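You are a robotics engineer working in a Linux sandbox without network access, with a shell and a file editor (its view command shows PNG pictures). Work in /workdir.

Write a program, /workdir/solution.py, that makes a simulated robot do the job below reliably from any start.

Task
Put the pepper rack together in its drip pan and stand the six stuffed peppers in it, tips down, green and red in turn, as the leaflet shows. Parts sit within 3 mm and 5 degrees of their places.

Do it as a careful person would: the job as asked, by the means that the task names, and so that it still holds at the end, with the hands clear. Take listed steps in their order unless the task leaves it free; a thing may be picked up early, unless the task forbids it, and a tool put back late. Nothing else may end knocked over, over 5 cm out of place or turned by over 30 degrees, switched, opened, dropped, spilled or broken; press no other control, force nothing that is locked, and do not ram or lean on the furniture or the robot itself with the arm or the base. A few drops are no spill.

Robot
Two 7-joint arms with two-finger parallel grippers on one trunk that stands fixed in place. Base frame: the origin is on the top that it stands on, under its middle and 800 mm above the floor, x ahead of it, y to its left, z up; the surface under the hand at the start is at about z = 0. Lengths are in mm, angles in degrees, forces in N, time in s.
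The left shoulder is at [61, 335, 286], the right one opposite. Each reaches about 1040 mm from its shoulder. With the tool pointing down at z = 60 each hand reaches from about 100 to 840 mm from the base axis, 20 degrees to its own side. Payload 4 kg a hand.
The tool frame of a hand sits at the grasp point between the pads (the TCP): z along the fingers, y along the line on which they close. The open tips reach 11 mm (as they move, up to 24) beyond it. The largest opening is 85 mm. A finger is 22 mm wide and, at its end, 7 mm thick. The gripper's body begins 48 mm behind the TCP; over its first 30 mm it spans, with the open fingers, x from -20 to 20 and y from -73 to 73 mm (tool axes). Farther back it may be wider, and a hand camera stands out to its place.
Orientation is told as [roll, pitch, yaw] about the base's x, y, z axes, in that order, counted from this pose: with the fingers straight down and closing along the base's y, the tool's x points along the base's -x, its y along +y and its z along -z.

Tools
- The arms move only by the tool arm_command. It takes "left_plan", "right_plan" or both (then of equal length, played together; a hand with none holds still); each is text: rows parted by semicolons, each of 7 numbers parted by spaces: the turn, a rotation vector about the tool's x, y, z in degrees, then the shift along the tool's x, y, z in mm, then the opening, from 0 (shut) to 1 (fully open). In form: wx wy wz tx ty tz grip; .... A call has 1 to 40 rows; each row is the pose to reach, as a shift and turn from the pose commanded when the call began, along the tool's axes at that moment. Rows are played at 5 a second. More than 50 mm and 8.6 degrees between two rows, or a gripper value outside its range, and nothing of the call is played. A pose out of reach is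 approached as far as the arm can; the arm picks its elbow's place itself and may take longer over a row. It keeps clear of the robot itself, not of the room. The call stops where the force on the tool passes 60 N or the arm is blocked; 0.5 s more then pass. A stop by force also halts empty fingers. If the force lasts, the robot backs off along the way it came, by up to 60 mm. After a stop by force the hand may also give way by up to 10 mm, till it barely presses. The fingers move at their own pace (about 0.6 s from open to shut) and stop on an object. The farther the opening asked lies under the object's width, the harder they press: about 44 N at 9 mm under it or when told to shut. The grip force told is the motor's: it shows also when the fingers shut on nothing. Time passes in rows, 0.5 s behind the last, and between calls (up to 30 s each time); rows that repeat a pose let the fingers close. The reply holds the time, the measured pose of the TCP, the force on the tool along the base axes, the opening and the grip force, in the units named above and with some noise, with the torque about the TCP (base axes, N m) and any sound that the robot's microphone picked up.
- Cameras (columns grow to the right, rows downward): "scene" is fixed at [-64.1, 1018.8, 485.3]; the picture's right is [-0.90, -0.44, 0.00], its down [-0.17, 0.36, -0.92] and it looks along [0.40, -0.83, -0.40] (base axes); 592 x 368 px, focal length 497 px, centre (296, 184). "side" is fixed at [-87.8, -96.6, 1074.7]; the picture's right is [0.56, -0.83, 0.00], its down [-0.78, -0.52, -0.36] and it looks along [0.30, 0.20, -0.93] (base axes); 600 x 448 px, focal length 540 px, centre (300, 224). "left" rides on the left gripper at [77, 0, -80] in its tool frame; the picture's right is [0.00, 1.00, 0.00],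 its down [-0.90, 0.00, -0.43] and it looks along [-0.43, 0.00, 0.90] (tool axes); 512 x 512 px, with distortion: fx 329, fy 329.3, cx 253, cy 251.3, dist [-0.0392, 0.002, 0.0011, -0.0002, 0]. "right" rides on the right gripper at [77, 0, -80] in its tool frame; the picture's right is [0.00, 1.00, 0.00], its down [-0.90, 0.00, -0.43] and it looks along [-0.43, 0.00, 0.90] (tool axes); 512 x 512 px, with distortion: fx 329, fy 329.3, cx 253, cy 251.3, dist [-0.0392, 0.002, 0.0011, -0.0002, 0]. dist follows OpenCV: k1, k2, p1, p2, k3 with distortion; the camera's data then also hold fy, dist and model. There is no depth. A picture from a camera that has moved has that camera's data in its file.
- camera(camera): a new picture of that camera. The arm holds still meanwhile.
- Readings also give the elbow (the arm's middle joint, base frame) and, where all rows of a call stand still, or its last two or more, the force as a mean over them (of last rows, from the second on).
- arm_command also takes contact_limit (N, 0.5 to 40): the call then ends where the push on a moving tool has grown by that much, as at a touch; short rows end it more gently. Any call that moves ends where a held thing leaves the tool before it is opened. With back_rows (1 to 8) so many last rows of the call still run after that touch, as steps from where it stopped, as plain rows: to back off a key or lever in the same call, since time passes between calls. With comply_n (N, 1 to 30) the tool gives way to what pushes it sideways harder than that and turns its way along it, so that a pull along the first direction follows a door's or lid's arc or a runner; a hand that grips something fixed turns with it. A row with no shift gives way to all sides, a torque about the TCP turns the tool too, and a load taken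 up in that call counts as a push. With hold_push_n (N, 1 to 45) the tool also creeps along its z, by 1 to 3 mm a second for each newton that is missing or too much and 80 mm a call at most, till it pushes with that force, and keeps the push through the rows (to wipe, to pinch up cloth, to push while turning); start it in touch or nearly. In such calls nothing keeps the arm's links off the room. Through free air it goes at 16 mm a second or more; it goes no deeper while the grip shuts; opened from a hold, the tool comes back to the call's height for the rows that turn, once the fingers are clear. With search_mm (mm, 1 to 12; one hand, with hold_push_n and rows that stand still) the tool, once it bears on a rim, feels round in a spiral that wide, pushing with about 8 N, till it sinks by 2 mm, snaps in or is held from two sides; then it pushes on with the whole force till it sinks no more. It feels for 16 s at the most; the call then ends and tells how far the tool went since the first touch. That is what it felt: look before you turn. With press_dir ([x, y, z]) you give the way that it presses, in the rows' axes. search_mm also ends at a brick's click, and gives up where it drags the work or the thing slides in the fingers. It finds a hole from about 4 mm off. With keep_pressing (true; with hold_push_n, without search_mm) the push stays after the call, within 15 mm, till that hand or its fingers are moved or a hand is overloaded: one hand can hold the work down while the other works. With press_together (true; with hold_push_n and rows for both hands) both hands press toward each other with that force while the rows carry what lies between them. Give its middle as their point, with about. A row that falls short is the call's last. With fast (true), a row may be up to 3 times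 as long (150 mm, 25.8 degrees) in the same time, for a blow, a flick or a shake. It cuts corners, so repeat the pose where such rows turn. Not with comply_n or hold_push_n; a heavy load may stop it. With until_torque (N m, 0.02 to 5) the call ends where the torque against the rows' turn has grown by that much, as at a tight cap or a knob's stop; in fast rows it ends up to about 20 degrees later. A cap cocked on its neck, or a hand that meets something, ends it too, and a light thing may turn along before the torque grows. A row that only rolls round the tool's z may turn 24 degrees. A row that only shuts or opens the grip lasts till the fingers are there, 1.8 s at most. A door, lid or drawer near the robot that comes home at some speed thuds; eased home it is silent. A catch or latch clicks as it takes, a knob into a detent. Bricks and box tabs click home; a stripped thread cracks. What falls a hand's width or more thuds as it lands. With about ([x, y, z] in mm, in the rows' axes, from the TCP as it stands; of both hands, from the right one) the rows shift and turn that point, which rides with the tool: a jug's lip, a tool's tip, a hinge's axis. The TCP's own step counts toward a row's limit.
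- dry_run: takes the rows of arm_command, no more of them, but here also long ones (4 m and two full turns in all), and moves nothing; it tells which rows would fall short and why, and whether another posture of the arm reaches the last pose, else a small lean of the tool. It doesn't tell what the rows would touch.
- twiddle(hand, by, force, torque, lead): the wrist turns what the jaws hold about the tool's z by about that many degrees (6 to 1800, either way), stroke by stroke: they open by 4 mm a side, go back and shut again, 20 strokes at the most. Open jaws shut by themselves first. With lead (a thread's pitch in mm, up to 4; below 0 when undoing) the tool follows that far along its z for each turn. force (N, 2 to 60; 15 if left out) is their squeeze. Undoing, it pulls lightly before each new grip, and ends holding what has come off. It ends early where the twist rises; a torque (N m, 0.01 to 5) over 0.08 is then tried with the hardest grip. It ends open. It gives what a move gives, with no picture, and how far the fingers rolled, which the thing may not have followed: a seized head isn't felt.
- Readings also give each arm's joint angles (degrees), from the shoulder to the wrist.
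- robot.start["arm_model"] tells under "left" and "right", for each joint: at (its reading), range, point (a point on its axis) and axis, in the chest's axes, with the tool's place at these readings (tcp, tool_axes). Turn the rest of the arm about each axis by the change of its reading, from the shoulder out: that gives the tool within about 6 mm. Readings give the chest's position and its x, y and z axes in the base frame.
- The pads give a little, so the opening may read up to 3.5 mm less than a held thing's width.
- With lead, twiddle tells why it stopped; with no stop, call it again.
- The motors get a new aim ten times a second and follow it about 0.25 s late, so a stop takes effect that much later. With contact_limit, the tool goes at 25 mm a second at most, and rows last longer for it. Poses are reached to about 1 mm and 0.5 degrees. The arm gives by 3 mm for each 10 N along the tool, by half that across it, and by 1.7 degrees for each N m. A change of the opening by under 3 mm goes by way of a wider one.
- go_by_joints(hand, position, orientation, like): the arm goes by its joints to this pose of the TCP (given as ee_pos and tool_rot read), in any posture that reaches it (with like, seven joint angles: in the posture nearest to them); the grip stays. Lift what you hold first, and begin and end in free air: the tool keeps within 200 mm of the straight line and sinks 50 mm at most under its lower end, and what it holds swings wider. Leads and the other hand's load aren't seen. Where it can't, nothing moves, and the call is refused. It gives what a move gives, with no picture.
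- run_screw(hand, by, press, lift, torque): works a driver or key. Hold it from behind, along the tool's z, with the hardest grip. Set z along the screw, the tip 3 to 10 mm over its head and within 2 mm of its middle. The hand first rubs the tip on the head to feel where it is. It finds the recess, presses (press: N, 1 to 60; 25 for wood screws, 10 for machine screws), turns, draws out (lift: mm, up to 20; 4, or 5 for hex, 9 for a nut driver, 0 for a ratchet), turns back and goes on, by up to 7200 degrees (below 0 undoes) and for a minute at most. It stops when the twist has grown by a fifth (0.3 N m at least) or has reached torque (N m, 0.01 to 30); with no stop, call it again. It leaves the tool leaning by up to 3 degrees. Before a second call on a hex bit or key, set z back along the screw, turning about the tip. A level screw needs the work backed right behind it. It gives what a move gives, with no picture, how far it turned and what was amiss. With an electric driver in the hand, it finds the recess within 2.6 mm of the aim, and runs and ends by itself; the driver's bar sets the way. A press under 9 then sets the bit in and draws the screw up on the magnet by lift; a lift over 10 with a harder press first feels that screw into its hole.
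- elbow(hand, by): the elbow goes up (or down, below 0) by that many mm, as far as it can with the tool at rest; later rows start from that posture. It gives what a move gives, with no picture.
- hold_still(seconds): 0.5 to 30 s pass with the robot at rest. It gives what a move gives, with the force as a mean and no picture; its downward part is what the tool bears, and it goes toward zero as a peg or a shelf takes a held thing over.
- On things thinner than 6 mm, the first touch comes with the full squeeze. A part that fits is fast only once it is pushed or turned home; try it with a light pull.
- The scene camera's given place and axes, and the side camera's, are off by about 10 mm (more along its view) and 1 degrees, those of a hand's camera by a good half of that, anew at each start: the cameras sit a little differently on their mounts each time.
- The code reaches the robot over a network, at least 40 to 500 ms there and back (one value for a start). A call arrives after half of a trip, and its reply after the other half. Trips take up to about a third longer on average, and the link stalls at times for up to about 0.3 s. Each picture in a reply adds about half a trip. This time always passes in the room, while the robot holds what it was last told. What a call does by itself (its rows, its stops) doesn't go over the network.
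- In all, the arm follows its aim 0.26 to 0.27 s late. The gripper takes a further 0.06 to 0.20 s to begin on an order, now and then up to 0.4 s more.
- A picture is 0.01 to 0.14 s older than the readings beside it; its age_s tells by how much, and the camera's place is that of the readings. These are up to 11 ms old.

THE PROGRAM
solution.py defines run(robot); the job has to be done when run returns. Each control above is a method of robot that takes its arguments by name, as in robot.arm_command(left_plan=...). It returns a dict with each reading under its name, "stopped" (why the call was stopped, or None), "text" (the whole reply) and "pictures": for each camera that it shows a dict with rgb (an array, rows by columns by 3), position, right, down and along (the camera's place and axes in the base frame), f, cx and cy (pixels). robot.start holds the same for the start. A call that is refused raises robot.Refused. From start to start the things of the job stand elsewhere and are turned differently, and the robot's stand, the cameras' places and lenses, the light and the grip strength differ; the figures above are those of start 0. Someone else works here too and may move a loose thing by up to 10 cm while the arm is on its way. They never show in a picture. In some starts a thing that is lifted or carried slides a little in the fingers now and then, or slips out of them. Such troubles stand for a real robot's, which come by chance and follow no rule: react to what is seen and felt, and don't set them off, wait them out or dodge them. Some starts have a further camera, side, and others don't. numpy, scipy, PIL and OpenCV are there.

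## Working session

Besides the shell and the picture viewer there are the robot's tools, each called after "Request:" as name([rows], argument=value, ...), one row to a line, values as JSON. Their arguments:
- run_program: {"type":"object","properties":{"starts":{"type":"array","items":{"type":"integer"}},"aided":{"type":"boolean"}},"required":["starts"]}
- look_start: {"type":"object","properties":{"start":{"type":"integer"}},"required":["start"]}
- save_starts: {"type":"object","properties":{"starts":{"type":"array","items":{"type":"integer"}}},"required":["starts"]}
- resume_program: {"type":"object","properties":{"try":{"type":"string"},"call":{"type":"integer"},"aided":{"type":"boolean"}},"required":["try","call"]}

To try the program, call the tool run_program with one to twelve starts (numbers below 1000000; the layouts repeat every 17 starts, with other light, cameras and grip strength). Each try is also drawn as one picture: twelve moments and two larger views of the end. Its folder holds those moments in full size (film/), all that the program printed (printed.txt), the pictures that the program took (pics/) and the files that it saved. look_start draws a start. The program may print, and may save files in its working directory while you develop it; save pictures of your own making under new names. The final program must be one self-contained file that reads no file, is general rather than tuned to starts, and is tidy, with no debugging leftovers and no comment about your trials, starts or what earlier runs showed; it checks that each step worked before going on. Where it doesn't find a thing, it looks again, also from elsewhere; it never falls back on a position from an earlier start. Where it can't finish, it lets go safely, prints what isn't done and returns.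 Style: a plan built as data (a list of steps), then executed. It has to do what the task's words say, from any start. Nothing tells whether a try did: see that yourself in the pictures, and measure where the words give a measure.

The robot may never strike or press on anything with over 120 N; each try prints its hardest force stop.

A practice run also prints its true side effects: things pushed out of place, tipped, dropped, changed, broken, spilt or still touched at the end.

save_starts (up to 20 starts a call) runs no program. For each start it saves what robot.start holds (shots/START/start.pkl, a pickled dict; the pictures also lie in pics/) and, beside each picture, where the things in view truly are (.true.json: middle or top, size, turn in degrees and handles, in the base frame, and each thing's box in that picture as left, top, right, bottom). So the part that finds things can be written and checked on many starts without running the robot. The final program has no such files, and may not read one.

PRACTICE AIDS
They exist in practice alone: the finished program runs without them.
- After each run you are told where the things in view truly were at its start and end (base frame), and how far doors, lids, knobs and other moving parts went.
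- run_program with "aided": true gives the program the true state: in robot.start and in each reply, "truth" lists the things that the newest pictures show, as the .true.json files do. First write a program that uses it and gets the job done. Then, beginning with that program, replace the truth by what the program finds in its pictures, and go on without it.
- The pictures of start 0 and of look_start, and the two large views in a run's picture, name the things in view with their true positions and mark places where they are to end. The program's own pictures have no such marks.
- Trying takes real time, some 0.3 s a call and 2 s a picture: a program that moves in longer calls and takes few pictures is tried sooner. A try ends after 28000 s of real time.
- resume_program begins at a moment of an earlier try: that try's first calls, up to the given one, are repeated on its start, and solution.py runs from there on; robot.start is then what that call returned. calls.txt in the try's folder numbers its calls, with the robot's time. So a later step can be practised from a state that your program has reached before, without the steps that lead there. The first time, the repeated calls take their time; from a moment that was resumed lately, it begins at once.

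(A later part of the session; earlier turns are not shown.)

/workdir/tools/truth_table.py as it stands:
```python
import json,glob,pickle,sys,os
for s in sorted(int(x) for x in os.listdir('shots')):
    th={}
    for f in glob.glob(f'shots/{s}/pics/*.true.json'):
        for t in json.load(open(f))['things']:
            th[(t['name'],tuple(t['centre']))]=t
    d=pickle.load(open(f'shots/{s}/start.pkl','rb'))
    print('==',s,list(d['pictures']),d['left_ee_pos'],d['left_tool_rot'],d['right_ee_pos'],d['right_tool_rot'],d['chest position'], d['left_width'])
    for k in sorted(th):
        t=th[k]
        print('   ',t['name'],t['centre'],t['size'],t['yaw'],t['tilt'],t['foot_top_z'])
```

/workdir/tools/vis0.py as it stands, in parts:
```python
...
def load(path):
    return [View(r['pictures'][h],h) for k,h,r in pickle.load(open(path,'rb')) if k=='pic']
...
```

```bash
cd /workdir; cat solution.py; python3 -c "
import pickle,pprint
s=pickle.load(open('shots/0/start.pkl','rb'))
print(s.keys())
pprint.pprint(s['arm_model'],width=200)
print(s['text'][:3000])
"; cat shots/0/pics/*side*.true.json | head -c 5000; ls shots/0 shots/0/pics; cat runs/006_start0/printed.txt | cut -c1-260
```

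```text
import numpy as np, pickle, time
from scipy.spatial.transform import Rotation as Rot
R0=np.diag([-1.,1,-1])
def rot(rpy): return Rot.from_euler('xyz',rpy,degrees=True).as_matrix()@R0
def rpy(R): return Rot.from_matrix(R@R0).as_euler('xyz',degrees=True)
LOG=[]
class Arm:
    def __init__(s,robot,name):
        s.robot=robot; s.name=name; s.take(robot.start); s.grip=1.0
    def take(s,r):
        s.r=r; s.p=np.array(r[s.name+'_ee_pos'],float); s.R=rot(r[s.name+'_tool_rot'])
    def move(s,p,R=None,grip=None,step=45,turn=8,hold=0,**kw):
        R=s.R if R is None else R
        if grip is not None: s.grip=grip
        d=s.R.T@(np.array(p,float)-s.p); w=Rot.from_matrix(s.R.T@R).as_rotvec(degrees=True)
        n=int(max(1,np.ceil(np.linalg.norm(d)/step),np.ceil(np.linalg.norm(w)/turn)))
        rows=[list(w*k/n)+list(d*k/n)+[s.grip] for k in list(range(1,n+1))+[n]*hold]
        t=time.time()
        r=s.robot.arm_command(**{s.name+'_plan':';'.join(' '.join('%.3f'%v for v in row) for row in rows)},**kw)
        s.take(r); LOG.append(('move',s.name,r))
        print('move',s.name,np.round(p,1),np.round(rpy(R),1),'->',r[s.name+'_ee_pos'],r[s.name+'_tool_rot'],r['stopped'],'F',r[s.name+'_ft_force'],'w',r[s.name+'_width'],r[s.name+'_finger_force'],r[s.name+'_joint angles'],list(r['pictures']),'t',r['time_s'],round(time.time()-t,2))
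        return r
    def pic(s,cam=None):
        t=time.time()
        r=s.robot.camera(camera=cam or s.name); LOG.append(('pic',cam or s.name,r))
        print('pic',r['pictures'][cam or s.name]['position'],r['pictures'][cam or s.name]['along'])
        return r
def save():
    pickle.dump(LOG,open('log.pkl','wb'))
def rodr(a,t):
    K=np.array([[0,-a[2],a[1]],[a[2],0,-a[0]],[-a[1],a[0],0]]); return np.eye(3)+np.sin(t)*K+(1-np.cos(t))*K@K
class Kin:
    def __init__(s,start,h):
        m=start['arm_model'][h]; c=np.array(start['chest position'])
        s.q0=np.array(m['at']); s.P=np.array(m['point'])+c; s.A=np.array(m['axis']); s.A/=np.linalg.norm(s.A,axis=1)[:,None]
        s.t=np.array(m['tcp'])+c; s.R=np.array(m['tool_axes']).T; s.lim=np.array(m['range'])
    def fk(s,q):
        R=np.eye(3); t=np.zeros(3); P=[];A=[]
        for i in range(7):
            P.append(R@s.P[i]+t); A.append(R@s.A[i]); r=rodr(s.A[i],np.radians(q[i]-s.q0[i])); t=t+R@(s.P[i]-r@s.P[i]); R=R@r
        return R@s.t+t,R@s.R,np.array(P),np.array(A)
    def ik(s,p1,R1,j3=-20):
        x=np.array([0,20,j3,100,0,60,0.])
        for i in range(80):
            p,R,P,A=s.fk(x); J=np.vstack([np.cross(A,p-P).T/1000,A.T]); J[:,2]*=.2
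            d=np.r_[(p1-p)/1000,Rot.from_matrix(R1@R.T).as_rotvec()]
            dq=np.degrees(J.T@np.linalg.solve(J@J.T+1e-4*np.eye(6),d)); dq[2]*=.2; x+=dq*min(1,15/abs(dq).max())
        x[6]=(x[6]+180)%360-180
        return x
def show(A,r,tag=''):
    n=A.name; A.take(r); np.set_printoptions(suppress=True)
    print(tag,n,r[n+'_ee_pos'],r[n+'_tool_rot'],r['stopped'],'F',r[n+'_ft_force'],r[n+'_wrist_torque'],'w',r[n+'_width'],r[n+'_finger_force'],'t',r['time_s'],[ (k,v) for k,v in r.items() if not k.startswith(('left_','right_','chest','left j','right j')) and k not in('text','pictures','stopped','time_s','truth')])
def goj(A,K,p,R,j3=-20):
    q=K.ik(np.array(p,float),R,j3)
    try: r=A.robot.go_by_joints(hand=A.name,position=[float(v) for v in p],orientation=[float(v) for v in rpy(R)],like=[float(v) for v in q])
    except A.robot.Refused as e: print('refused',e,q.round(1)); return
    show(A,r,'goj'); print('    want',np.round(p,1),rpy(R).round(1),q.round(1),r[A.name+'_joint angles'])
def mv(A,p,R=None,grip=None,step=45,turn=8,hold=0,tag='',**kw):
    R=A.R if R is None else R
    if grip is not None: A.grip=grip
    d=A.R.T@(np.array(p,float)-A.p); w=Rot.from_matrix(A.R.T@R).as_rotvec(degrees=True)
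    n=int(max(1,np.ceil(np.linalg.norm(d)/step),np.ceil(np.linalg.norm(w)/turn)))
    rows=[list(w*k/n)+list(d*k/n)+[A.grip] for k in list(range(1,n+1))+[n]*hold]
    r=A.robot.arm_command(**{A.name+'_plan':';'.join(' '.join('%.3f'%v for v in row) for row in rows)},**kw)
    LOG.append(('move',A.name,r)); show(A,r,tag); print('      err',(A.p-p).round(1),Rot.from_matrix(A.R@R.T).as_rotvec(degrees=True).round(2)); return r
def Rz(a): return Rot.from_euler('z',a,degrees=True).as_matrix()
def run(robot):
    L=Arm(robot,'left'); Rr=Arm(robot,'right'); KL=Kin(robot.start,'left'); KR=Kin(robot.start,'right')
    mv(Rr,[330,-250,200],rot([0,0,-100])); mv(Rr,[380,-170,120],rot([0,0,-191]))
    for d in (.2,.4,.8,1.5,3,.2,.4,.8,1.5,3,-.2,-.4,-.8,-1.5,-3):
        mv(Rr,Rr.p+[d,0,0],tag='T%.1f'%d)
    for d in (.2,.4,.8,1.5,-.2,-.4,-.8,-1.5):
        mv(Rr,Rr.p,Rz(d)@Rr.R,tag='R%.1f'%d)
    mv(Rr,[380,-170,150],rot([0,0,-191]))
    mv(L,[350,200,300])
    panc=np.array([293.9,104.1,0]); pyaw=22.7; u=Rz(pyaw)[:,0]
    for leg,sg,fl in (([213.3,409.0,0],1,90),([192.5,506.8,0],-1,270)):
        R=rot([0,15,12]); g=np.array(leg)+[0,0,52]-R[:,2]*14
        mv(L,[330,330,230],rot([0,0,60]))
        goj(L,KL,g+[0,0,110],R,0)
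        mv(L,g+[0,0,50],R,grip=.35,hold=2)
        mv(L,g,R,step=20,hold=1); mv(L,g,R,hold=1)
        mv(L,g,R,grip=0,tag='close')
        rel=(L.R.T@(np.array(leg)+[0,0,8]-L.p)); relR=L.R.T@Rz(12)
        mv(L,L.p+[0,0,110],step=30,hold=2)
        Rp=Rz(pyaw+fl)@relR.T; s=panc+sg*126*u
        mv(L,[340,200,200],Rz(pyaw+fl/2)@relR.T)
        goj(L,KL,s+[0,0,130]-Rp@rel,Rp,0)
        mv(L,s+[0,0,30]-Rp@rel,Rp,hold=2); mv(L,s+[0,0,24]-Rp@rel,Rp,hold=2)
        mv(L,s+[0,0,-3]-Rp@rel,Rp,step=3,contact_limit=8,tag='in3'); print('foot',L.p+L.R@rel-s)
        mv(L,L.p,grip=.35,tag='open')
        mv(L,L.p+[0,0,130],hold=2)
        if fl>180: mv(L,[340,200,200],rot([0,0,180]))
    # plate
    R=rot([0,0,102]); pc=np.array([310.6,480.7,28])
    mv(L,[330,330,200],R,grip=.9); goj(L,KL,pc+[0,0,100],R,0); L.pic(); mv(L,pc+[0,0,30],R); mv(L,pc+[0,0,4],R); mv(L,L.p,grip=.4,tag='close'); L.pic()
    rel=L.R.T@(pc-L.p); relR=L.R.T@Rz(102)
    mv(L,L.p+[0,0,130],step=30,hold=3,tag='lifted'); L.pic()
    Rp=Rz(pyaw+180)@relR.T
    mv(L,panc+[0,0,150]-Rp@rel,Rp); mv(L,panc+[0,0,90]-Rp@rel,Rp); mv(L,panc+[0,0,82]-Rp@rel,Rp,hold=2); L.pic()
    mv(L,panc+[0,0,55]-Rp@rel,Rp,step=3,contact_limit=8,tag='plate'); print('plate',L.p+L.R@rel-panc)
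    mv(L,L.p,grip=.9,tag='open'); mv(L,L.p+[0,0,130],hold=2); L.pic()
    # pepper
    s=.5**.5; H=np.array([330,-80,130.]); a=np.array([0,s,s])
    RR=np.c_[-a,[-1,0,0],[0,s,-s]]; RL=np.c_[[1,0,0],[0,-s,s],-a]
    goj(L,KL,H+a*140,RL,0)
    R=rot([0,0,-191]); g=np.array([383,-170,36.])-Rz(-11)[:,0]*2.5
    mv(Rr,g+[0,0,60],R,grip=.65,hold=1); Rr.pic(); mv(Rr,g,R,hold=1); mv(Rr,g,R,grip=.33,tag='close'); Rr.pic()
    mv(Rr,g+[0,0,80],hold=3,tag='lifted')
    seat=np.array([6.5,0,12]); mv(Rr,H-RR@seat,RR,hold=2); Rr.pic(); mv(L,H+a*90,RL,grip=.55,hold=2); L.pic()
    mv(L,H+a*46,RL,step=10,hold=2,contact_limit=5); L.pic(); Rr.pic(); robot.camera(camera='side')
    mv(L,L.p,grip=.27,tag='close'); show(Rr,L.r); mv(Rr,Rr.p,grip=.65,tag='open'); mv(Rr,Rr.p-RR[:,2]*70); L.take(Rr.r); L.pic(); Rr.pic()
    rel=np.array([0,0,46.]); Rp=rot([0,0,pyaw+180]); h=panc+u*90+[0,0,62]
    mv(L,H+[0,0,100],rot([0,0,180])); mv(L,h+[0,0,80]-Rp@rel,Rp,hold=2); L.pic(); mv(L,h+[0,0,36]-Rp@rel,Rp,hold=2); L.pic()
    mv(L,h+[0,0,-5]-Rp@rel,Rp,step=4,contact_limit=3,tag='pepper'); print('seat',L.p+L.R@rel-h)
    mv(L,L.p,grip=.55,tag='open'); mv(L,L.p+[0,0,80],hold=2); L.pic()
    save()
dict_keys(['stopped', 'text', 'time_s', 'left_ee_pos', 'left_tool_rot', 'left_ft_force', 'left_wrist_torque', 'left_width', 'left_finger_force', 'left_joint angles', 'left_elbow', 'right_ee_pos', 'right_tool_rot', 'right_ft_force', 'right_wrist_torque', 'right_width', 'right_finger_force', 'right_joint angles', 'right_elbow', 'chest position', 'chest axes', 'pictures', 'arm_model'])
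{'left': {'at': [7.0, 23.78, -32.22, 89.01, 13.14, 71.03, 138.7],
          'axis': [[0.0, 0.0, -1.0], [0.1219, 0.9925, 0.0], [0.4002, -0.0492, 0.9151], [0.5875, 0.7802, -0.215], [0.7102, -0.6244, -0.3251], [0.6603, 0.751, 0.0], [-0.0001, 0.0, -1.0]],
          'point': [[60.0, 330.0, -128.3], [60.7, 335.3, 0.0], [145.6, 331.3, 192.6], [226.1, 316.0, 386.5], [370.3, 180.9, 320.1], [445.5, 114.6, 285.6], [445.3, 114.5, 118.2]],
          'range': [[-175.0, 175.0], [-126.0, 126.0], [-175.0, 175.0], [2.0, 145.0], [-175.0, 175.0], [-117.0, 117.0], [-175.0, 175.0]],
          'slides': [False, False, False, False, False, False, False],
          'tcp': [445.3, 114.5, -23.9],
          'tool_axes': [[-1.0, 0.0003, 0.0001], [0.0003, 1.0, 0.0], [-0.0001, 0.0, -1.0]]},
 'right': {'at': [-10.38, 17.3, -45.67, 85.99, 12.4, 81.89, 144.24],
           'axis': [[0.0, 0.0, 1.0], [0.1801, 0.9836, 0.0], [-0.2926, 0.0536, -0.9547], [-0.5458, 0.8104, 0.2128], [-0.8037, -0.5782, 0.1407], [-0.584, 0.8118, 0.0001], [-0.0003, -0.0003, 1.0]],
           'point': [[60.0, -330.0, -128.3], [59.0, -335.3, 0.0], [119.4, -352.8, 200.9], [177.5, -358.9, 403.1], [341.5, -233.3, 375.1], [426.6, -171.9, 360.2], [426.5, -171.7, 192.8]],
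           'range': [[-175.0, 175.0], [-126.0, 126.0], [-175.0, 175.0], [2.0, 145.0], [-175.0, 175.0], [-117.0, 117.0], [-175.0, 175.0]],
           'slides': [False, False, False, False, False, False, False],
           'tcp': [426.6, -171.6, 50.7],
           'tool_axes': [[-1.0, 0.0004, -0.0003], [0.0004, 1.0, 0.0003], [0.0003, 0.0003, -1.0]]}}
time_s: 0.0
left_ee_pos: [445.5, 114.3, 261.9]
left_tool_rot: [0.0, 0.0, 0.0]
left_ft_force: [-0.5, 0.6, 0.5]
left_wrist_torque: [0.01, 0.01, 0.01]
left_width: 85.3
left_finger_force: 0.1
left_joint angles: [7.0, 23.8, -32.2, 89.0, 13.1, 71.0, 138.7]
left_elbow: [228.2, 315.8, 672.6]
right_ee_pos: [426.5, -171.8, 336.5]
right_tool_rot: [0.0, 0.0, 0.0]
right_ft_force: [-0.2, 0.2, -0.1]
right_wrist_torque: [0.03, -0.03, -0.01]
right_width: 85.0
right_finger_force: 0.0
right_joint angles: [-10.4, 17.3, -45.7, 86.0, 12.4, 81.9, 144.2]
right_elbow: [174.3, -360.7, 689.1]
chest position: [0.1, -0.2, 285.8]
chest axes: [[1.0, -0.0004, 0.0], [0.0004, 1.0, 0.0], [0.0, 0.0, 1.0]]
{"time_s": 0.0, "things": [{"name": "drip pan", "centre": [294.0, 104.0, 10.0], "size": [300.0, 120.0, 19.0], "yaw": -157.0, "tilt": 0, "foot_top_z": [0.0, 19.0], "box": [279, 152, 359, 290]}, {"name": "rack leg", "centre": [193.0, 507.0, 44.0], "size": [4.0, 46.0, 72.0], "yaw": -78.0, "tilt": 0, "foot_top_z": [8.0, 80.0], "box": [133, 138, 148, 164]}, {"name": "rack leg", "centre": [213.0, 409.0, 44.0], "size": [4.0, 46.0, 72.0], "yaw": -78.0, "tilt": 0, "foot_top_z": [8.0, 80.0], "box": [173, 153, 189, 182]}, {"name": "holed rack plate", "centre": [311.0, 481.0, 22.0], "size": [276.0, 56.0, 12.0], "yaw": -78.0, "tilt": 0, "foot_top_z": [16.0, 28.0], "box": [149, 103, 246, 155]}, {"name": "green stuffed pepper", "centre": [270.0, -148.0, 24.0], "size": [33.0, 33.0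, 73.0], "yaw": -101.0, "tilt": 90, "foot_top_z": [5.0, 44.0], "box": [404, 277, 433, 307]}, {"name": "red stuffed pepper", "centre": [256.0, -222.0, 24.0], "size": [33.0, 33.0, 73.0], "yaw": -101.0, "tilt": 90, "foot_top_z": [5.0, 44.0], "box": [434, 303, 463, 333]}, {"name": "green stuffed pepper", "centre": [369.0, -244.0, 24.0], "size": [33.0, 33.0, 73.0], "yaw": -101.0, "tilt": 90, "foot_top_z": [5.0, 44.0], "box": [470, 263, 498, 292]}, {"name": "red stuffed pepper", "centre": [242.0, -296.0, 24.0], "size": [33.0, 33.0, 73.0], "yaw": -101.0, "tilt": 90, "foot_top_z": [5.0, 44.0], "box": [464, 330, 493, 361]}, {"name": "green stuffed pepper", "centre": [355.0, -317.0, 24.0], "size": [33.0, 33.0, 73.0], "yaw": -101.0, "tilt": 90, "foot_top_z": [5.0, 44.0], "box": [500, 288, 529, 319]}, {"name": "red stuffed pepper", "centre": [383.0, -170.0, 24.0], "size": [33.0, 33.0, 73.0], "yaw": -101.0, "tilt": 90, "foot_top_z": [5.0, 44.0], "box": [441, 238, 469, 267]}, {"name": "pepper board", "centre": [316.0, -237.0, 6.0], "size": [250.0, 250.0, 11.0], "yaw": -101.0, "tilt": 0, "foot_top_z": [0.0, 11.0], "box": [380, 217, 555, 389]}, {"name": "leaflet", "centre": [519.0, 463.0, 133.0], "size": [420.0, 193.0, 265.0], "yaw": -90.0, "tilt": 0, "foot_top_z": [0.0, 265.0], "box": [159, 0, 340, 141]}]}shots/0:
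pics
start.pkl

shots/0/pics:
000_left.json
000_left.png
000_left.true.json
000_right.json
000_right.png
000_right.true.json
000_scene.json
000_scene.png
000_scene.true.json
000_side.json
000_side.png
000_side.true.json
 right [330.2, -249.5, 200.6] [0.1, 0.0, -100.0] None F [0.3, 1.1, 0.1] [-0.03, -0.01, -0.02] w 85.0 0.0 t 3.3 []
      err [0.2 0.5 0.6] [-0.02 -0.1  -0.  ]
 right [380.3, -170.0, 119.3] [-0.3, -0.1, 168.8] None F [-0.8, 1.5, -0.2] [-0.01, 0.0, 0.01] w 85.0 0.1 t 6.5 []
      err [ 0.3  0.  -0.7] [ 0.31  0.04 -0.2 ]
T0.2 right [380.3, -170.2, 119.7] [-0.3, 0.0, 168.9] None F [0.4, -0.7, -0.2] [0.01, -0.03, -0.02] w 85.0 0.0 t 7.4 []
      err [-0.2 -0.2  0.4] [-0.02 -0.1   0.1 ]
T0.4 right [380.3, -170.2, 119.6] [-0.3, 0.0, 168.9] None F [0.3, 0.1, -0.5] [-0.01, -0.03, -0.03] w 85.0 0.1 t 8.4 []
      err [-0.4  0.  -0.1] [0. 0. 0.]
T0.8 right [381.1, -169.8, 119.6] [-0.3, 0.0, 169.0] None F [0.3, 0.0, 0.3] [0.0, 0.0, -0.02] w 85.0 0.0 t 9.4 []
      err [0.  0.4 0. ] [-0.   0.   0.1]
T1.5 right [382.3, -170.6, 119.6] [-0.3, 0.0, 168.9] None F [0.1, 0.0, 0.6] [0.01, 0.03, 0.02] w 85.0 0.0 t 10.4 []
      err [-0.3 -0.8  0. ] [ 0.  -0.  -0.1]
T3.0 right [385.2, -169.9, 119.8] [-0.3, 0.0, 168.9] None F [-0.2, -0.1, -0.5] [0.02, -0.03, -0.04] w 85.0 0.0 t 11.4 []
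      err [-0.1  0.7  0.2] [0. 0. 0.]
T0.2 right [385.1, -169.9, 119.8] [-0.3, 0.0, 168.9] None F [0.0, -0.5, -0.2] [0.03, -0.02, 0.01] w 85.0 0.2 t 12.4 []
      err [-0.3  0.   0. ] [0. 0. 0.]
T0.4 right [386.2, -169.6, 119.8] [-0.3, 0.0, 168.9] None F [0.9, 0.5, -0.1] [0.0, 0.0, -0.04] w 85.0 0.1 t 13.4 []
      err [0.7 0.3 0. ] [0. 0. 0.]
T0.8 right [387.4, -170.2, 119.6] [-0.3, 0.0, 168.9] None F [-0.3, 0.1, 0.0] [-0.01, 0.02, -0.03] w 85.0 0.0 t 14.3 []
      err [ 0.4 -0.6 -0.2] [0. 0. 0.]
T1.5 right [388.1, -169.5, 119.5] [-0.3, 0.0, 168.9] None F [0.0, -0.3, 0.6] [-0.01, 0.04, 0.0] w 85.0 0.1 t 15.3 []
      err [-0.8  0.7 -0.1] [0. 0. 0.]
T3.0 right [391.8, -170.2, 119.4] [-0.3, 0.0, 169.0] None F [-0.4, 1.0, 0.4] [-0.01, 0.03, -0.01] w 85.0 0.0 t 16.3 []
      err [ 0.7 -0.7 -0.1] [-0.   0.   0.1]
T-0.2 right [391.8, -170.2, 119.4] [-0.3, 0.0, 168.9] None F [0.0, 0.3, 0.0] [0.02, -0.05, -0.02] w 85.0 0.0 t 17.3 []
      err [0.2 0.  0. ] [ 0.  -0.  -0.1]
T-0.4 right [390.9, -170.4, 119.4] [-0.3, 0.0, 168.9] None F [-0.2, -0.1, 0.0] [-0.02, -0.01, 0.0] w 85.0 0.1 t 18.3 []
      err [-0.5 -0.2  0. ] [0. 0. 0.]
T-0.8 right [389.6, -169.9, 119.5] [-0.3, 0.0, 168.9] None F [-0.1, 0.1, -0.5] [-0.01, 0.01, 0.0] w 85.0 0.1 t 19.2 []
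      err [-0.5  0.5  0.1] [0. 0. 0.]
T-1.5 right [388.3, -169.4, 119.6] [-0.3, 0.0, 168.9] None F [0.4, 0.2, -0.1] [0.02, 0.01, 0.0] w 85.0 0.0 t 20.2 []
      err [0.2 0.5 0.1] [0. 0. 0.]
T-3.0 right [385.4, -170.9, 119.2] [-0.3, 0.0, 168.9] None F [0.0, -0.6, 0.8] [0.0, -0.02, -0.03] w 85.0 0.1 t 21.2 []
      err [ 0.1 -1.5 -0.4] [0. 0. 0.]
R0.2 right [385.7, -170.8, 119.4] [-0.3, 0.0, 168.9] None F [0.2, -0.9, -0.4] [-0.02, 0.03, 0.01] w 85.0 0.0 t 22.1 []
      err [0.3 0.1 0.2] [ 0.  -0.  -0.2]
R0.4 right [385.3, -169.8, 119.3] [-0.3, 0.0, 169.5] None F [1.1, 0.5, -0.8] [-0.06, 0.02, 0.03] w 85.0 0.1 t 23.1 []
      err [-0.4  1.  -0.1] [-0.  -0.   0.2]
R0.8 right [385.3, -169.9, 119.3] [-0.3, 0.0, 170.5] None F [0.3, 0.1, 0.0] [0.01, -0.01, 0.02] w 85.0 0.2 t 24.0 []
      err [ 0.  -0.1  0. ] [ 0.  -0.   0.2]
R1.5 right [385.2, -169.8, 119.2] [-0.3, 0.0, 171.8] None F [-0.5, 0.0, -0.4] [-0.02, -0.01, -0.01] w 85.0 0.1 t 25.0 []
      err [-0.1  0.1 -0.1] [ 0.  -0.  -0.2]
R-0.2 right [385.2, -169.8, 119.2] [-0.3, 0.0, 171.7] None F [0.4, 0.3, -0.7] [-0.02, 0.0, 0.01] w 85.0 0.0 t 25.9 []
      err [0. 0. 0.] [-0.  -0.   0.1]
R-0.4 right [385.2, -169.8, 119.1] [-0.3, 0.0, 171.2] None F [0.2, 0.7, -1.1] [-0.03, 0.02, 0.01] w 85.0 0.1 t 26.9 []
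      err [ 0.   0.  -0.1] [-0.   0.  -0.1]
R-0.8 right [385.1, -169.8, 119.1] [-0.3, 0.0, 170.7] None F [-0.7, -0.4, -0.5] [0.0, 0.03, -0.02] w 85.0 0.0 t 27.9 []
      err [-0.1  0.   0. ] [ 0.  -0.   0.3]
R-1.5 right [385.1, -169.8, 119.0] [-0.3, 0.0, 168.9] None F [-1.6, 0.0, 0.1] [0.01, 0.04, 0.01] w 85.0 0.0 t 28.9 []
      err [ 0.   0.  -0.1] [ 0.   0.  -0.3]
 right [380.9, -170.9, 150.1] [0.3, 0.0, 168.9] None F [0.2, 0.6, -0.2] [0.01, 0.0, 0.0] w 85.0 0.1 t 29.8 []
      err [ 0.9 -0.9  0.1] [-0.29  0.06 -0.1 ]
 left [349.3, 198.4, 301.1] [-0.2, -0.3, -0.1] None F [-0.3, 0.8, -0.9] [-0.04, -0.02, -0.01] w 85.3 0.1 t 31.2 []
      err [-0.7 -1.6  1.1] [-0.2 -0.3 -0.1]
 left [329.8, 333.1, 228.1] [0.3, 0.2, 60.0] None F [-0.3, -0.9, 0.3] [-0.04, -0.01, 0.02] w 85.3 0.1 t 33.5 []
      err [-0.2  3.1 -1.9] [-0.02  0.36 -0.  ]
goj left [216.8, 409.9, 175.4] [-0.1, 15.0, 11.9] None F [0.2, 0.3, 0.0] [-0.02, -0.02, -0.01] w 85.3 0.1 t 49.2 []
    want [216.8 409.8 175.5] [-0. 15. 12.] [ -24.     5.5   -1.4  131.6    3.4   57.7 -171.6] [-21.9, 5.5, 0.9, 131.6, 3.1, 57.7, -171.0]
 left [215.8, 409.4, 115.9] [-0.1, 15.0, 11.9] None F [-0.5, 0.3, 0.1] [0.01, 0.0, -0.02] w 29.4 0.0 t 50.7 []
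      err [-1.  -0.4  0.4] [-0.09 -0.02 -0.07]
 left [217.3, 410.1, 64.9] [-0.1, 15.0, 11.9] None F [-0.3, -0.1, 0.1] [0.0, -0.02, 0.02] w 29.4 0.1 t 52.3 []
      err [ 0.5  0.3 -0.6] [-0.09 -0.02 -0.07]
 left [217.6, 409.9, 66.2] [0.4, 15.0, 12.5] None F [-0.4, 0.4, 0.6] [0.0, 0.0, 0.01] w 29.4 0.0 t 53.4 []
      err [0.8 0.1 0.7] [0.38 0.08 0.4 ]
close left [216.6, 409.7, 65.0] [-0.1, 15.0, 11.9] None F [0.6, -0.5, 0.3] [0.01, 0.02, -0.02] w 3.9 40.2 t 54.9 []
      err [-0.2 -0.1 -0.5] [-0.09 -0.02 -0.07]
 left [216.0, 409.8, 175.2] [-0.1, 14.9, 11.9] None F [0.0, 0.7, 0.1] [-0.03, -0.01, -0.02] w 3.9 39.8 t 56.9 []
      err [-0.6  0.1  0.2] [ 0.02 -0.1   0.  ]
 left [336.4, 206.0, 199.4] [-0.4, 15.1, 66.0] None F [0.8, -0.3, 0.4] [0.06, 0.01, 0.03] w 3.9 40.4 t 60.9 [('left hand out of reach, approached as far as the arm can', 'row 7 (row 7: joint 6, 7 at its end (1 is at the shoulder); short by 7.0 mm and 1.0 degre
      err [-3.6  6.  -0.6] [-0.21 -0.23 -1.52]
goj left [408.7, 155.6, 186.6] [-0.2, 15.0, 112.6] None F [0.2, 0.6, 0.6] [-0.01, 0.0, -0.04] w 3.9 39.7 t 73.8 []
    want [408.8 155.8 187. ] [ -0.1  15.  112.6] [ 15.9  13.6  -1.7 118.2 -17.3  39.7  62.4] [17.0, 13.5, -0.5, 118.3, -17.7, 39.6, 62.7]
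 left [409.1, 156.4, 87.6] [-0.2, 15.0, 112.6] None F [0.3, 0.1, -1.0] [0.0, 0.03, -0.01] w 3.9 40.0 t 75.6 []
      err [0.3 0.6 0.6] [ 0.04 -0.09  0.03]
 left [408.5, 155.4, 81.2] [-0.2, 15.0, 112.6] None F [0.6, 0.5, -0.3] [0.02, -0.01, 0.02] w 3.9 39.9 t 77.0 []
      err [-0.3 -0.4  0.2] [ 0.04 -0.09  0.03]
in3 left [409.0, 155.7, 60.9] [0.2, 15.0, 112.7] stopped in row 10 (left hand): the force on the tool changed by as much as was asked; the commanded pose now lies on the row's line, as far along as the tool got F [1.1, 0.4, 1.0] [0.03, 0.01, 0.0] w 3.9 40.0 t 
      err [ 0.2 -0.1  6.9] [-0.11  0.27  0.02]
foot [-0.10408132 -0.24737828  3.90071789]
open left [408.9, 155.7, 60.8] [0.2, 15.0, 112.7] None F [0.0, 0.3, 0.5] [0.0, 0.01, 0.0] w 30.1 0.1 t 80.9 []
      err [-0.1  0.  -0.1] [0. 0. 0.]
 left [407.9, 155.6, 191.3] [0.2, 15.1, 112.7] None F [0.4, -0.9, -0.2] [0.02, 0.0, 0.02] w 30.1 0.0 t 82.7 []
      err [-1.  -0.1  0.5] [-0.09 -0.04 -0.  ]
 left [330.9, 331.0, 230.7] [-0.2, 0.0, 60.0] None F [0.1, 0.3, -0.2] [0.0, 0.02, 0.01] w 30.1 0.0 t 84.9 []
      err [0.9 1.  0.7] [-0.1  -0.17  0.  ]
goj left [196.2, 507.2, 175.5] [-0.2, 15.0, 11.8] None F [-0.5, 0.3, 0.0] [0.02, 0.03, -0.04] w 30.1 0.0 t 99.7 []
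    want [196.  507.6 175.5] [-0. 15. 12.] [ -43.4    9.7   -1.   126.2    9.1   57.4 -155.5] [-40.3, 9.7, 2.6, 126.3, 8.4, 57.3, -154.3]
 left [196.3, 507.3, 115.5] [0.3, 15.0, 12.0] None F [0.8, -0.3, -1.1] [0.01, 0.02, 0.01] w 30.1 0.0 t 101.2 []
      err [ 0.3 -0.3 -0. ] [ 0.28  0.06 -0.08]
 left [195.8, 508.1, 65.3] [-0.2, 15.0, 12.3] None F [-0.6, -0.6, -0.2] [0.0, 0.0, 0.01] w 30.1 0.1 t 102.8 []
      err [-0.2  0.5 -0.2] [-0.19 -0.04  0.35]
 left [195.5, 508.0, 65.0] [0.3, 15.1, 12.0] None F [0.1, -0.7, 0.3] [0.04, -0.04, 0.05] w 30.1 0.1 t 104.0 []
      err [-0.5  0.4 -0.5] [ 0.26  0.16 -0.08]
close left [196.2, 507.2, 66.1] [-0.2, 15.0, 11.8] None F [-0.2, 0.9, 0.1] [0.01, -0.03, 0.0] w 3.9 40.3 t 105.4 []
      err [ 0.2 -0.4  0.6] [-0.19 -0.04 -0.15]
 left [196.1, 506.8, 175.9] [-0.2, 15.0, 11.8] None F [-0.1, -0.5, -0.1] [-0.01, 0.01, -0.03] w 3.9 39.8 t 107.4 []
      err [-0.1 -0.4 -0.2] [0. 0. 0.]
 left [291.2, 303.3, 191.4] [-0.5, 15.1, 108.5] None F [0.3, -0.1, 0.0] [-0.01, 0.02, 0.01] w 3.9 40.2 t 111.5 [('left hand out of reach, approached as far as the arm can', 'row 13 (row 13: joint 6, 7 at its end (1 is at the shoulder); short by 8.0 mm and 3.0 
      err [-48.8 103.3  -8.6] [  0.13  -0.29 -48.92]
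refused it found no way there; nothing moved [  66.5   19.    -0.2  109.7    0.1   66.3 -179.3]
 left [200.2, 101.3, 108.4] [-0.4, 14.6, -33.6] None F [-0.6, 0.6, -0.8] [0.0, -0.03, 0.01] w 3.9 39.7 t 116.3 [('left hand out of reach, approached as far as the arm can', "row 19 (row 19: the arm would meet the robot's body; short by 5.0 mm and 3.0 degrees)"
      err [21.5 49.4 20.3] [-0.44 -0.11 33.95]
 left [178.2, 51.3, 82.3] [-0.4, 15.4, -67.4] None F [-0.2, -0.5, -1.6] [0.01, -0.04, 0.0] w 3.9 39.8 t 119.5 []
      err [-0.5 -0.6  0.2] [0.3  0.33 0.15]
in3 left [179.2, 52.4, 62.2] [-0.3, 14.9, -67.4] stopped in row 10 (left hand): the force on the tool changed by as much as was asked; the commanded pose now lies on the row's line, as far along as the tool got F [0.4, 0.7, 1.2] [0.01, 0.01, -0.02] w 3.9 40.4 
      err [0.5 0.5 7.1] [-0.13  0.05  0.13]
foot [0.40051827 0.351896   4.09309272]
open left [179.2, 52.4, 62.1] [-0.3, 14.9, -67.4] None F [-0.3, -0.4, 0.1] [-0.03, -0.01, 0.03] w 29.9 0.1 t 123.7 []
      err [ 0.   0.  -0.1] [0. 0. 0.]
 left [178.6, 52.2, 191.5] [-0.3, 14.9, -67.3] None F [-0.2, 0.7, 0.6] [0.02, 0.0, 0.0] w 29.9 0.0 t 125.5 []
      err [-0.6 -0.2 -0.6] [-0.  -0.   0.1]
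 left [340.8, 199.4, 200.4] [-0.2, 0.1, 179.6] None F [0.6, -0.2, 0.0] [-0.02, 0.02, 0.01] w 29.9 0.1 t 129.5 []
      err [ 0.8 -0.6  0.4] [ 0.2 -0.1 -0.4]
 left [330.4, 329.9, 200.4] [0.1, 0.0, 102.0] None F [0.2, -0.5, -1.1] [-0.03, 0.02, 0.01] w 76.4 0.1 t 132.2 []
      err [ 0.4 -0.1  0.4] [-0.02  0.1   0.  ]
goj left [310.6, 480.9, 128.4] [0.2, -0.1, 101.8] None F [0.6, 0.2, -0.3] [0.01, 0.03, -0.01] w 76.4 0.0 t 136.6 []
    want [310.6 480.7 128. ] [  0.   0. 102.] [-31.9  15.   -0.7 129.2   0.3  35.8 109. ] [-31.5, 15.0, -0.5, 129.0, 0.6, 36.2, 108.8]
pic [326.4 405.4 208. ] [-0.0933  0.4207 -0.9024]
 left [309.9, 480.3, 56.8] [0.0, 0.1, 102.1] None F [-0.1, 0.1, -0.3] [0.04, -0.07, 0.01] w 76.4 0.1 t 138.1 []
      err [-0.7 -0.4 -1.2] [-0.1  -0.02  0.1 ]
 left [311.1, 481.2, 32.4] [-0.1, 0.1, 102.1] None F [0.5, 0.6, -0.9] [0.02, 0.02, -0.02] w 76.4 0.0 t 139.1 []
      err [0.5 0.5 0.4] [-0.08 -0.12  0.1 ]
close left [310.9, 481.3, 32.6] [0.0, 0.0, 102.1] None F [0.6, 0.6, 1.6] [-0.49, 0.07, 0.05] w 56.2 43.7 t 141.0 []
      err [-0.2  0.1  0.2] [ 0.08  0.12 -0.  ]
pic [326.6 405.8 112.8] [-0.0904  0.4185 -0.9037]
lifted left [311.0, 481.8, 162.4] [-0.1, 0.1, 102.1] None F [-0.2, -0.8, -2.7] [-0.01, -0.01, -0.01] w 56.2 43.8 t 143.8 []
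      err [ 0.1  0.5 -0.2] [-0.08 -0.12  0.  ]
pic [326.5 406.5 242.6] [-0.0887  0.418  -0.9041]
 left [293.9, 103.6, 153.1] [-0.1, 0.4, -157.4] None F [-0.3, 1.1, -1.9] [-0.08, 0.04, 0.0] w 56.2 44.0 t 147.8 []
      err [ 0.6 -0.7 -1.5] [ 0.25 -0.33 -0.2 ]
 left [292.6, 104.4, 95.5] [-0.1, -0.2, -157.0] None F [0.8, 0.5, -1.8] [-0.01, -0.03, 0.0] w 56.2 43.5 t 148.9 []
      err [-0.7  0.1  0.9] [0.01 0.22 0.2 ]
 left [293.5, 103.9, 86.4] [0.0, -0.2, -157.0] None F [-0.1, 0.3, -2.7] [0.02, 0.02, 0.03] w 56.2 43.7 t 150.3 []
      err [ 0.2 -0.4 -0.2] [-0.08  0.18  0.2 ]
pic [364.  133.5 166.3] [-0.3997 -0.1704 -0.9006]
plate left [294.5, 103.6, 82.6] [0.0, 0.0, -157.1] stopped in row 4 (left hand): the force on the tool changed by as much as was asked; the commanded pose now lies on the row's line, as far along as the tool got F [-0.7, -0.1, -2.9] [-0.01, -0.02, 0.0] w 56.2 
      err [ 1.2 -0.7 23. ] [0.  0.  0.1]
plate [ 1.24558674 -0.68225739 78.        ]
open left [293.3, 103.0, 82.8] [0.1, 0.0, -157.1] None F [-0.1, 0.2, 1.1] [-0.01, 0.03, -0.01] w 77.3 0.0 t 153.4 []
      err [-1.2 -0.6  0.2] [-0.09 -0.04  0.  ]
 left [293.2, 103.6, 212.4] [0.1, 0.0, -157.1] None F [0.5, 0.2, -0.1] [-0.01, -0.02, -0.03] w 77.3 0.2 t 155.2 []
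      err [-0.1  0.6 -0.4] [0. 0. 0.]
pic [363.8 133.3 292.3] [-0.3976 -0.1698 -0.9017]
goj left [330.3, 18.7, 229.3] [44.8, 0.0, 179.8] None F [0.9, -0.7, 0.2] [0.01, 0.0, -0.02] w 77.3 0.1 t 161.1 []
    want [330.  19. 229.] [ 45.   0. 180.] [ 17.2  12.8  -1.6 129.5 -69.   45.4  35.8] [19.2, 12.7, 0.5, 129.3, -68.8, 46.0, 35.7]
 right [379.5, -168.4, 96.3] [0.4, -0.1, 168.9] None F [-0.1, 0.6, 0.1] [-0.01, 0.03, 0.01] w 55.1 0.1 t 162.5 []
      err [-1.   1.1  0.3] [-0.37  0.17 -0.1 ]
pic [ 455.2 -182.5  175.7] [-0.4263  0.0756 -0.9014]
 right [381.0, -169.5, 35.4] [-0.3, -0.1, 168.9] None F [-0.5, 0.0, 0.1] [0.03, 0.0, -0.04] w 55.1 0.2 t 164.2 []
      err [ 0.5  0.  -0.6] [ 0.31  0.04 -0.1 ]
close right [380.8, -169.9, 35.5] [-0.1, 0.2, 169.3] None F [0.0, 0.1, 0.0] [0.04, 0.01, 0.01] w 32.1 11.8 t 165.9 []
      err [ 0.3 -0.4 -0.5] [ 0.06 -0.22  0.3 ]
pic [ 456.4 -184.   115.5] [-0.4215  0.0803 -0.9033]
lifted right [379.9, -170.2, 117.0] [-0.1, 0.1, 169.2] None F [0.6, -0.5, 0.2] [0.03, 0.02, 0.01] w 32.1 12.1 t 168.1 []
      err [-0.6 -0.7  1. ] [ 0.02  0.1  -0.1 ]
 right [331.0, -83.1, 142.9] [0.0, -44.8, 89.9] None F [-0.8, -0.3, 0.0] [0.01, -0.02, 0.0] w 32.1 12.6 t 171.7 []
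      err [ 1.   0.8 -0.2] [-0.2  0.  -0.1]
pic [ 331.  -193.6  145.3] [ 0.0017  0.9409 -0.3389]
 left [329.7, -15.9, 193.5] [45.2, 0.1, -179.9] None F [0.0, -0.6, 0.3] [-0.01, 0.01, -0.06] w 47.3 0.0 t 173.7 []
      err [-0.3  0.5 -0.1] [-0.2 -0.1  0.1]
pic [405.9  40.7 250. ] [-0.4291 -0.6423 -0.635 ]
 left [330.0, -47.4, 163.0] [44.8, -0.1, -179.9] None F [0.7, -0.4, -0.2] [0.0, 0.01, 0.01] w 47.3 0.1 t 177.0 []
      err [0.  0.1 0.5] [0.2 0.1 0.1]
pic [406.5   9.1 219.8] [-0.4315 -0.6374 -0.6383]
pic [ 331.1 -193.6  145.3] [ 0.0016  0.9408 -0.3389]
close left [329.2, -48.0, 163.0] [44.8, -0.1, -179.9] None F [-0.1, 0.6, 1.0] [-0.02, 0.0, 0.01] w 29.0 19.8 t 179.5 []
      err [-0.8 -0.6  0. ] [0. 0. 0.]
 right [331.0, -83.1, 143.1] [0.0, -44.8, 89.9] None F [0.2, -0.5, -0.6] [0.03, 0.02, -0.02] w 32.1 11.8 t 179.5 []
open right [331.1, -83.1, 143.1] [0.0, -44.8, 89.9] None F [0.4, -0.2, 0.7] [-0.04, 0.01, -0.01] w 54.9 0.0 t 180.6 []
      err [0.1 0.  0. ] [0. 0. 0.]
 right [331.7, -132.3, 193.3] [-0.2, -44.8, 89.9] None F [-0.1, 0.5, 0.0] [-0.02, 0.0, -0.01] w 54.9 0.0 t 181.8 []
      err [0.6 0.3 0.7] [-0.   -0.14 -0.14]
pic [405.5   8.6 219.4] [-0.4317 -0.6369 -0.6387]
pic [ 331.9 -243.   195.4] [ 0.0024  0.9409 -0.3387]
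 left [330.7, -79.5, 230.6] [0.3, 0.3, -179.9] None F [0.0, -0.2, -0.8] [0.03, -0.01, 0.01] w 29.0 20.2 t 185.4 []
      err [0.7 0.5 0.6] [-0.3 -0.3  0.1]
 left [378.0, 138.8, 186.4] [-0.1, -0.4, -157.4] None F [-0.3, 0.5, 0.2] [0.02, 0.02, 0.04] w 29.0 19.6 t 187.8 []
      err [ 1.1 -0.  -1.6] [-0.06  0.41 -0.1 ]
pic [448.9 168.2 266. ] [-0.4043 -0.1676 -0.8991]
 left [376.4, 139.0, 144.8] [-0.1, 0.1, -157.4] None F [0.0, -0.1, -1.0] [0.02, -0.01, 0.0] w 29.0 19.6 t 189.5 []
      err [-0.5  0.2  0.8] [ 0.13 -0.05 -0.1 ]
pic [447.1 168.3 224.9] [-0.3972 -0.1643 -0.9029]
pepper left [376.7, 139.0, 123.5] [-0.2, 0.1, -157.4] stopped in row 8 (left hand): the force on the tool changed by as much as was asked; the commanded pose now lies on the row's line, as far along as the tool got F [0.2, 0.3, 0.4] [0.01, 0.02, -0.01] w 29.0 
      err [-0.2  0.2 20.5] [ 0.22 -0.02 -0.1 ]
seat [-0.21601476  0.34754903 15.50035031]
open left [376.6, 138.9, 123.4] [-0.2, 0.1, -157.4] None F [-0.4, 0.8, -0.9] [-0.02, 0.01, 0.0] w 47.1 0.0 t 193.6 []
      err [-0.1 -0.1 -0.1] [0. 0. 0.]
 left [375.9, 138.6, 203.0] [-0.1, 0.1, -157.4] None F [-0.4, 0.0, 0.1] [0.02, -0.03, -0.01] w 47.1 0.0 t 195.2 []
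      err [-0.7 -0.3 -0.4] [-0.09 -0.04 -0.  ]
pic [446.2 167.5 283.1] [-0.3977 -0.164  -0.9027]
```

View /workdir/start0/pics/000_side.png

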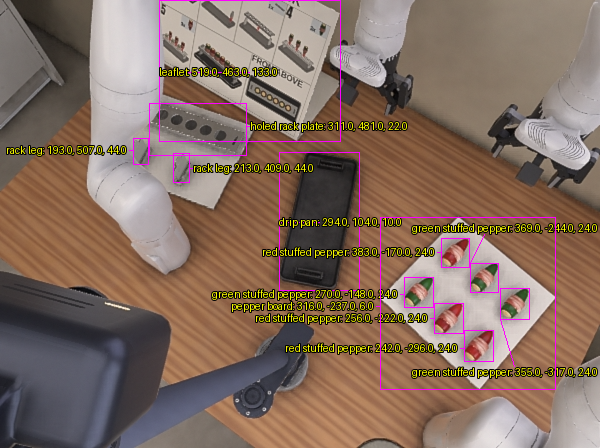

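View /workdir/start0/pics/000_scene.png

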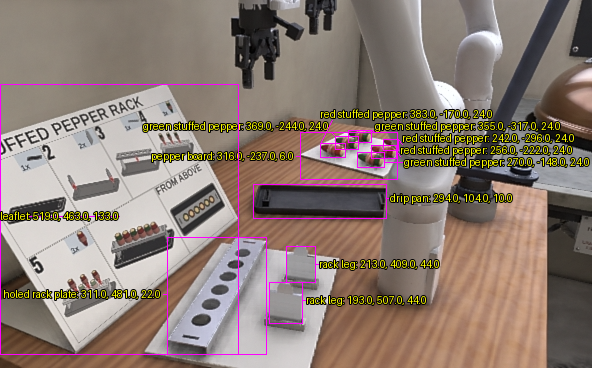

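```bash
cd /workdir; ls runs/*/pics | head -120; python3 tools/truth_table.py | cut -c1-250 | head -40; python3 - <<'E'
import pickle
for n in ('002','004'):
  L=pickle.load(open(f'runs/{n}_start0/log.pkl','rb'))
  k=0
  for a,b in zip(L,L[1:]):
    if b[0]=='pic':
        h=b[1]
        if a[0]=='move' and h in('left','right'): print(n,k,h,a[2][h+'_ee_pos'],a[2][h+'_tool_rot'],a[2][h+'_width'])
        k+=1
E
```

```text
runs/002_start0/pics:
000_left.json
000_left.png
000_right.json
000_right.png
000_scene.json
000_scene.png
000_side.json
000_side.png
002_left.json
002_left.png
004_left.json
004_left.png
007_left.json
007_left.png
009_left.json
009_left.png
013_left.json
013_left.png
016_left.json
016_left.png
019_right.json
019_right.png
022_right.json
022_right.png

runs/004_start0/pics:
000_left.json
000_left.png
000_right.json
000_right.png
000_scene.json
000_scene.png
000_side.json
000_side.png
005_left.json
005_left.png
008_left.json
008_left.png
010_left.json
010_left.png
012_left.json
012_left.png
015_left.json
015_left.png
017_left.json
017_left.png
020_left.json
020_left.png
022_left.json
022_left.png
025_left.json
025_left.png
027_left.json
027_left.png
030_left.json
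030_left.png
034_left.json
034_left.png
036_left.json
036_left.png
038_left.json
038_left.png
042_left.json
042_left.png
045_left.json
045_left.png
049_right.json
049_right.png
051_right.json
051_right.png
054_right.json
054_right.png
056_right.json
056_right.png
058_right.json
058_right.png
061_right.json
061_right.png
063_right.json
063_right.png

runs/005_start0/pics:
000_left.json
000_left.png
000_right.json
000_right.png
000_scene.json
000_scene.png
000_side.json
000_side.png
006_left.json
006_left.png
011_left.json
011_left.png
014_left.json
014_left.png
018_left.json
018_left.png
023_left.json
023_left.png
031_left.json
031_left.png
033_left.json
033_left.png
037_left.json
037_left.png
042_left.json
042_left.png
045_left.json
045_left.png
049_left.json
049_left.png
054_left.json
054_left.png
062_left.json
062_left.png
064_left.json
064_left.png

== 0 ['scene', 'right', 'left', 'side'] [445.5, 114.3, 261.9] [0.0, 0.0, 0.0] [426.5, -171.8, 336.5] [0.0, 0.0, 0.0] [0.1, -0.2, 285.8] 85.3
    drip pan [294.0, 104.0, 10.0] [300.0, 120.0, 19.0] -157.0 0 [0.0, 19.0]
    green stuffed pepper [270.0, -148.0, 24.0] [33.0, 33.0, 73.0] -101.0 90 [5.0, 44.0]
    green stuffed pepper [355.0, -317.0, 24.0] [33.0, 33.0, 73.0] -101.0 90 [5.0, 44.0]
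    green stuffed pepper [369.0, -244.0, 24.0] [33.0, 33.0, 73.0] -101.0 90 [5.0, 44.0]
    holed rack plate [311.0, 481.0, 22.0] [276.0, 56.0, 12.0] -78.0 0 [16.0, 28.0]
    leaflet [519.0, 463.0, 133.0] [420.0, 193.0, 265.0] -90.0 0 [0.0, 265.0]
    pepper board [316.0, -237.0, 6.0] [250.0, 250.0, 11.0] -101.0 0 [0.0, 11.0]
    rack leg [193.0, 507.0, 44.0] [4.0, 46.0, 72.0] -78.0 0 [8.0, 80.0]
    rack leg [213.0, 409.0, 44.0] [4.0, 46.0, 72.0] -78.0 0 [8.0, 80.0]
    red stuffed pepper [242.0, -296.0, 24.0] [33.0, 33.0, 73.0] -101.0 90 [5.0, 44.0]
    red stuffed pepper [256.0, -222.0, 24.0] [33.0, 33.0, 73.0] -101.0 90 [5.0, 44.0]
    red stuffed pepper [383.0, -170.0, 24.0] [33.0, 33.0, 73.0] -101.0 90 [5.0, 44.0]
== 1 ['scene', 'right', 'left', 'side'] [431.5, 159.3, 321.2] [0.0, 0.0, 0.0] [483.5, -248.2, 258.3] [0.0, -0.1, -0.1] [0.0, 0.2, 285.8] 85.0
    drip pan [354.0, 120.0, 10.0] [300.0, 120.0, 19.0] 135.0 0 [0.0, 19.0]
    green stuffed pepper [365.0, -150.0, 24.0] [33.0, 33.0, 73.0] -94.0 90 [5.0, 44.0]
    green stuffed pepper [468.0, -309.0, 24.0] [33.0, 33.0, 73.0] -94.0 90 [5.0, 44.0]
    green stuffed pepper [474.0, -234.0, 24.0] [33.0, 33.0, 73.0] -94.0 90 [5.0, 44.0]
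    holed rack plate [442.0, 477.0, 22.0] [276.0, 56.0, 12.0] -92.0 0 [16.0, 28.0]
    leaflet [632.0, 483.0, 133.0] [420.0, 193.0, 265.0] -87.0 0 [0.0, 265.0]
    pepper board [421.0, -233.0, 6.0] [250.0, 250.0, 11.0] -94.0 0 [0.0, 11.0]
    rack leg [331.0, 431.0, 44.0] [4.0, 46.0, 72.0] -92.0 0 [8.0, 80.0]
    rack leg [334.0, 531.0, 44.0] [4.0, 46.0, 72.0] -92.0 0 [8.0, 80.0]
    red stuffed pepper [354.0, -300.0, 24.0] [33.0, 33.0, 73.0] -94.0 90 [5.0, 44.0]
    red stuffed pepper [360.0, -225.0, 24.0] [33.0, 33.0, 73.0] -94.0 90 [5.0, 44.0]
    red stuffed pepper [480.0, -159.0, 24.0] [33.0, 33.0, 73.0] -94.0 90 [5.0, 44.0]
== 2 ['scene', 'right', 'left', 'side'] [434.5, 150.3, 311.2] [0.0, 0.0, 0.0] [475.9, -262.6, 256.6] [0.0, 0.0, 0.0] [0.2, 0.1, 285.8] 85.1
    drip pan [450.0, 89.0, 10.0] [300.0, 120.0, 19.0] -176.0 0 [0.0, 19.0]
    green stuffed pepper [279.0, -185.0, 24.0] [33.0, 33.0, 73.0] -113.0 90 [5.0, 44.0]
    green stuffed pepper [327.0, -368.0, 24.0] [33.0, 33.0, 73.0] -113.0 90 [5.0, 44.0]
    green stuffed pepper [356.0, -299.0, 24.0] [33.0, 33.0, 73.0] -113.0 90 [5.0, 44.0]
    holed rack plate [369.0, 433.0, 22.0] [276.0, 56.0, 12.0] -86.0 0 [16.0, 28.0]
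    leaflet [577.0, 416.0, 133.0] [420.0, 193.0, 265.0] -90.0 0 [0.0, 265.0]
    pepper board [306.0, -281.0, 6.0] [250.0, 250.0, 11.0] -113.0 0 [0.0, 11.0]
    rack board [319.0, 429.0, 13.0] [290.0, 220.0, 26.0] -86.0 0 [0.0, 26.0]
    rack leg [256.0, 475.0, 44.0] [4.0, 46.0, 72.0] -86.0 0 [8.0, 80.0]
    rack leg [262.0, 376.0, 44.0] [4.0, 46.0, 72.0] -86.0 0 [8.0, 80.0]
    red stuffed pepper [221.0, -323.0, 24.0] [33.0, 33.0, 73.0] -113.0 90 [5.0, 44.0]
    red stuffed pepper [250.0, -254.0, 24.0] [33.0, 33.0, 73.0] -113.0 90 [5.0, 44.0]
    red stuffed pepper [385.0, -230.0, 24.0] [33.0, 33.0, 73.0] -113.0 90 [5.0, 44.0]
002 0 left [378.9, 100.3, 250.4] [0.1, -0.2, 0.0] 85.3
002 1 left [330.2, 104.0, 195.6] [-0.2, 25.5, -0.2] 85.3
002 2 left [434.9, 163.2, 63.8] [0.3, 25.6, 23.2] 85.3
002 3 left [190.4, 60.6, 72.4] [-0.4, 0.4, 23.0] 85.3
002 4 left [276.5, 470.1, 227.4] [-0.1, 15.4, -0.1] 85.3
002 5 left [219.4, 468.7, 160.5] [-1.7, 3.9, -60.4] 85.3
002 6 right [350.2, -236.2, 194.2] [0.0, 25.4, 0.0] 85.0
002 7 right [403.6, -250.7, 64.4] [0.1, 25.4, -11.0] 85.0
004 0 left [330.0, 104.3, 195.4] [0.0, 25.5, -0.1] 85.3
004 4 left [261.9, 90.3, 154.6] [-0.2, 0.3, 23.1] 85.3
004 5 left [309.0, 64.7, 172.8] [0.1, 0.3, 109.9] 85.3
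004 6 left [281.9, 135.9, 296.1] [-0.1, 25.3, 110.0] 85.3
004 7 left [333.0, 119.1, 171.4] [0.1, 0.2, -160.0] 85.3
004 8 left [389.2, 146.0, 56.7] [0.0, 0.6, -157.0] 85.3
004 9 left [396.8, 176.4, 43.6] [-0.1, 10.3, 113.1] 85.3
004 10 left [437.5, 165.8, 34.5] [-0.3, 25.3, 22.8] 85.3
004 11 left [301.6, 472.6, 228.1] [0.3, 20.8, 10.1] 85.3
004 12 left [347.1, 487.7, 114.5] [-0.1, 25.3, 12.0] 85.3
004 13 left [362.9, 370.1, 67.8] [-0.2, 15.8, 11.9] 85.3
004 14 left [226.6, 393.8, 134.8] [1.1, -8.7, 94.4] 85.3
004 15 left [291.2, 410.4, 211.6] [-0.1, 0.3, 102.0] 85.3
004 16 right [329.1, 103.6, 193.8] [0.1, 25.6, 0.0] 85.0
004 17 right [309.0, 64.1, 174.1] [-0.2, 0.5, 109.9] 85.0
004 18 right [308.5, 67.2, 172.9] [-0.1, 0.3, 115.3] 85.0
004 19 right [308.0, 61.6, 174.5] [-0.5, 0.4, 116.1] 85.0
004 20 right [313.9, -240.6, 169.9] [-0.2, 10.4, 79.9] 85.0
004 21 right [387.9, -139.7, 54.9] [0.2, 20.6, 80.1] 85.0
004 22 right [419.1, -176.7, 53.7] [-0.1, 25.3, -11.3] 85.0Traceback (most recent call last):
  File "/workdir/tools/truth_table.py", line 11, in <module>
    print('   ',t['name'],t['centre'],t['size'],t['yaw'],t['tilt'],t['foot_top_z'])
    ~~~~~^^^^^^^^^^^^^^^^^^^^^^^^^^^^^^^^^^^^^^^^^^^^^^^^^^^^^^^^^^^^^^^^^^^^^^^^^^
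BrokenPipeError: [Errno 32] Broken pipe
```

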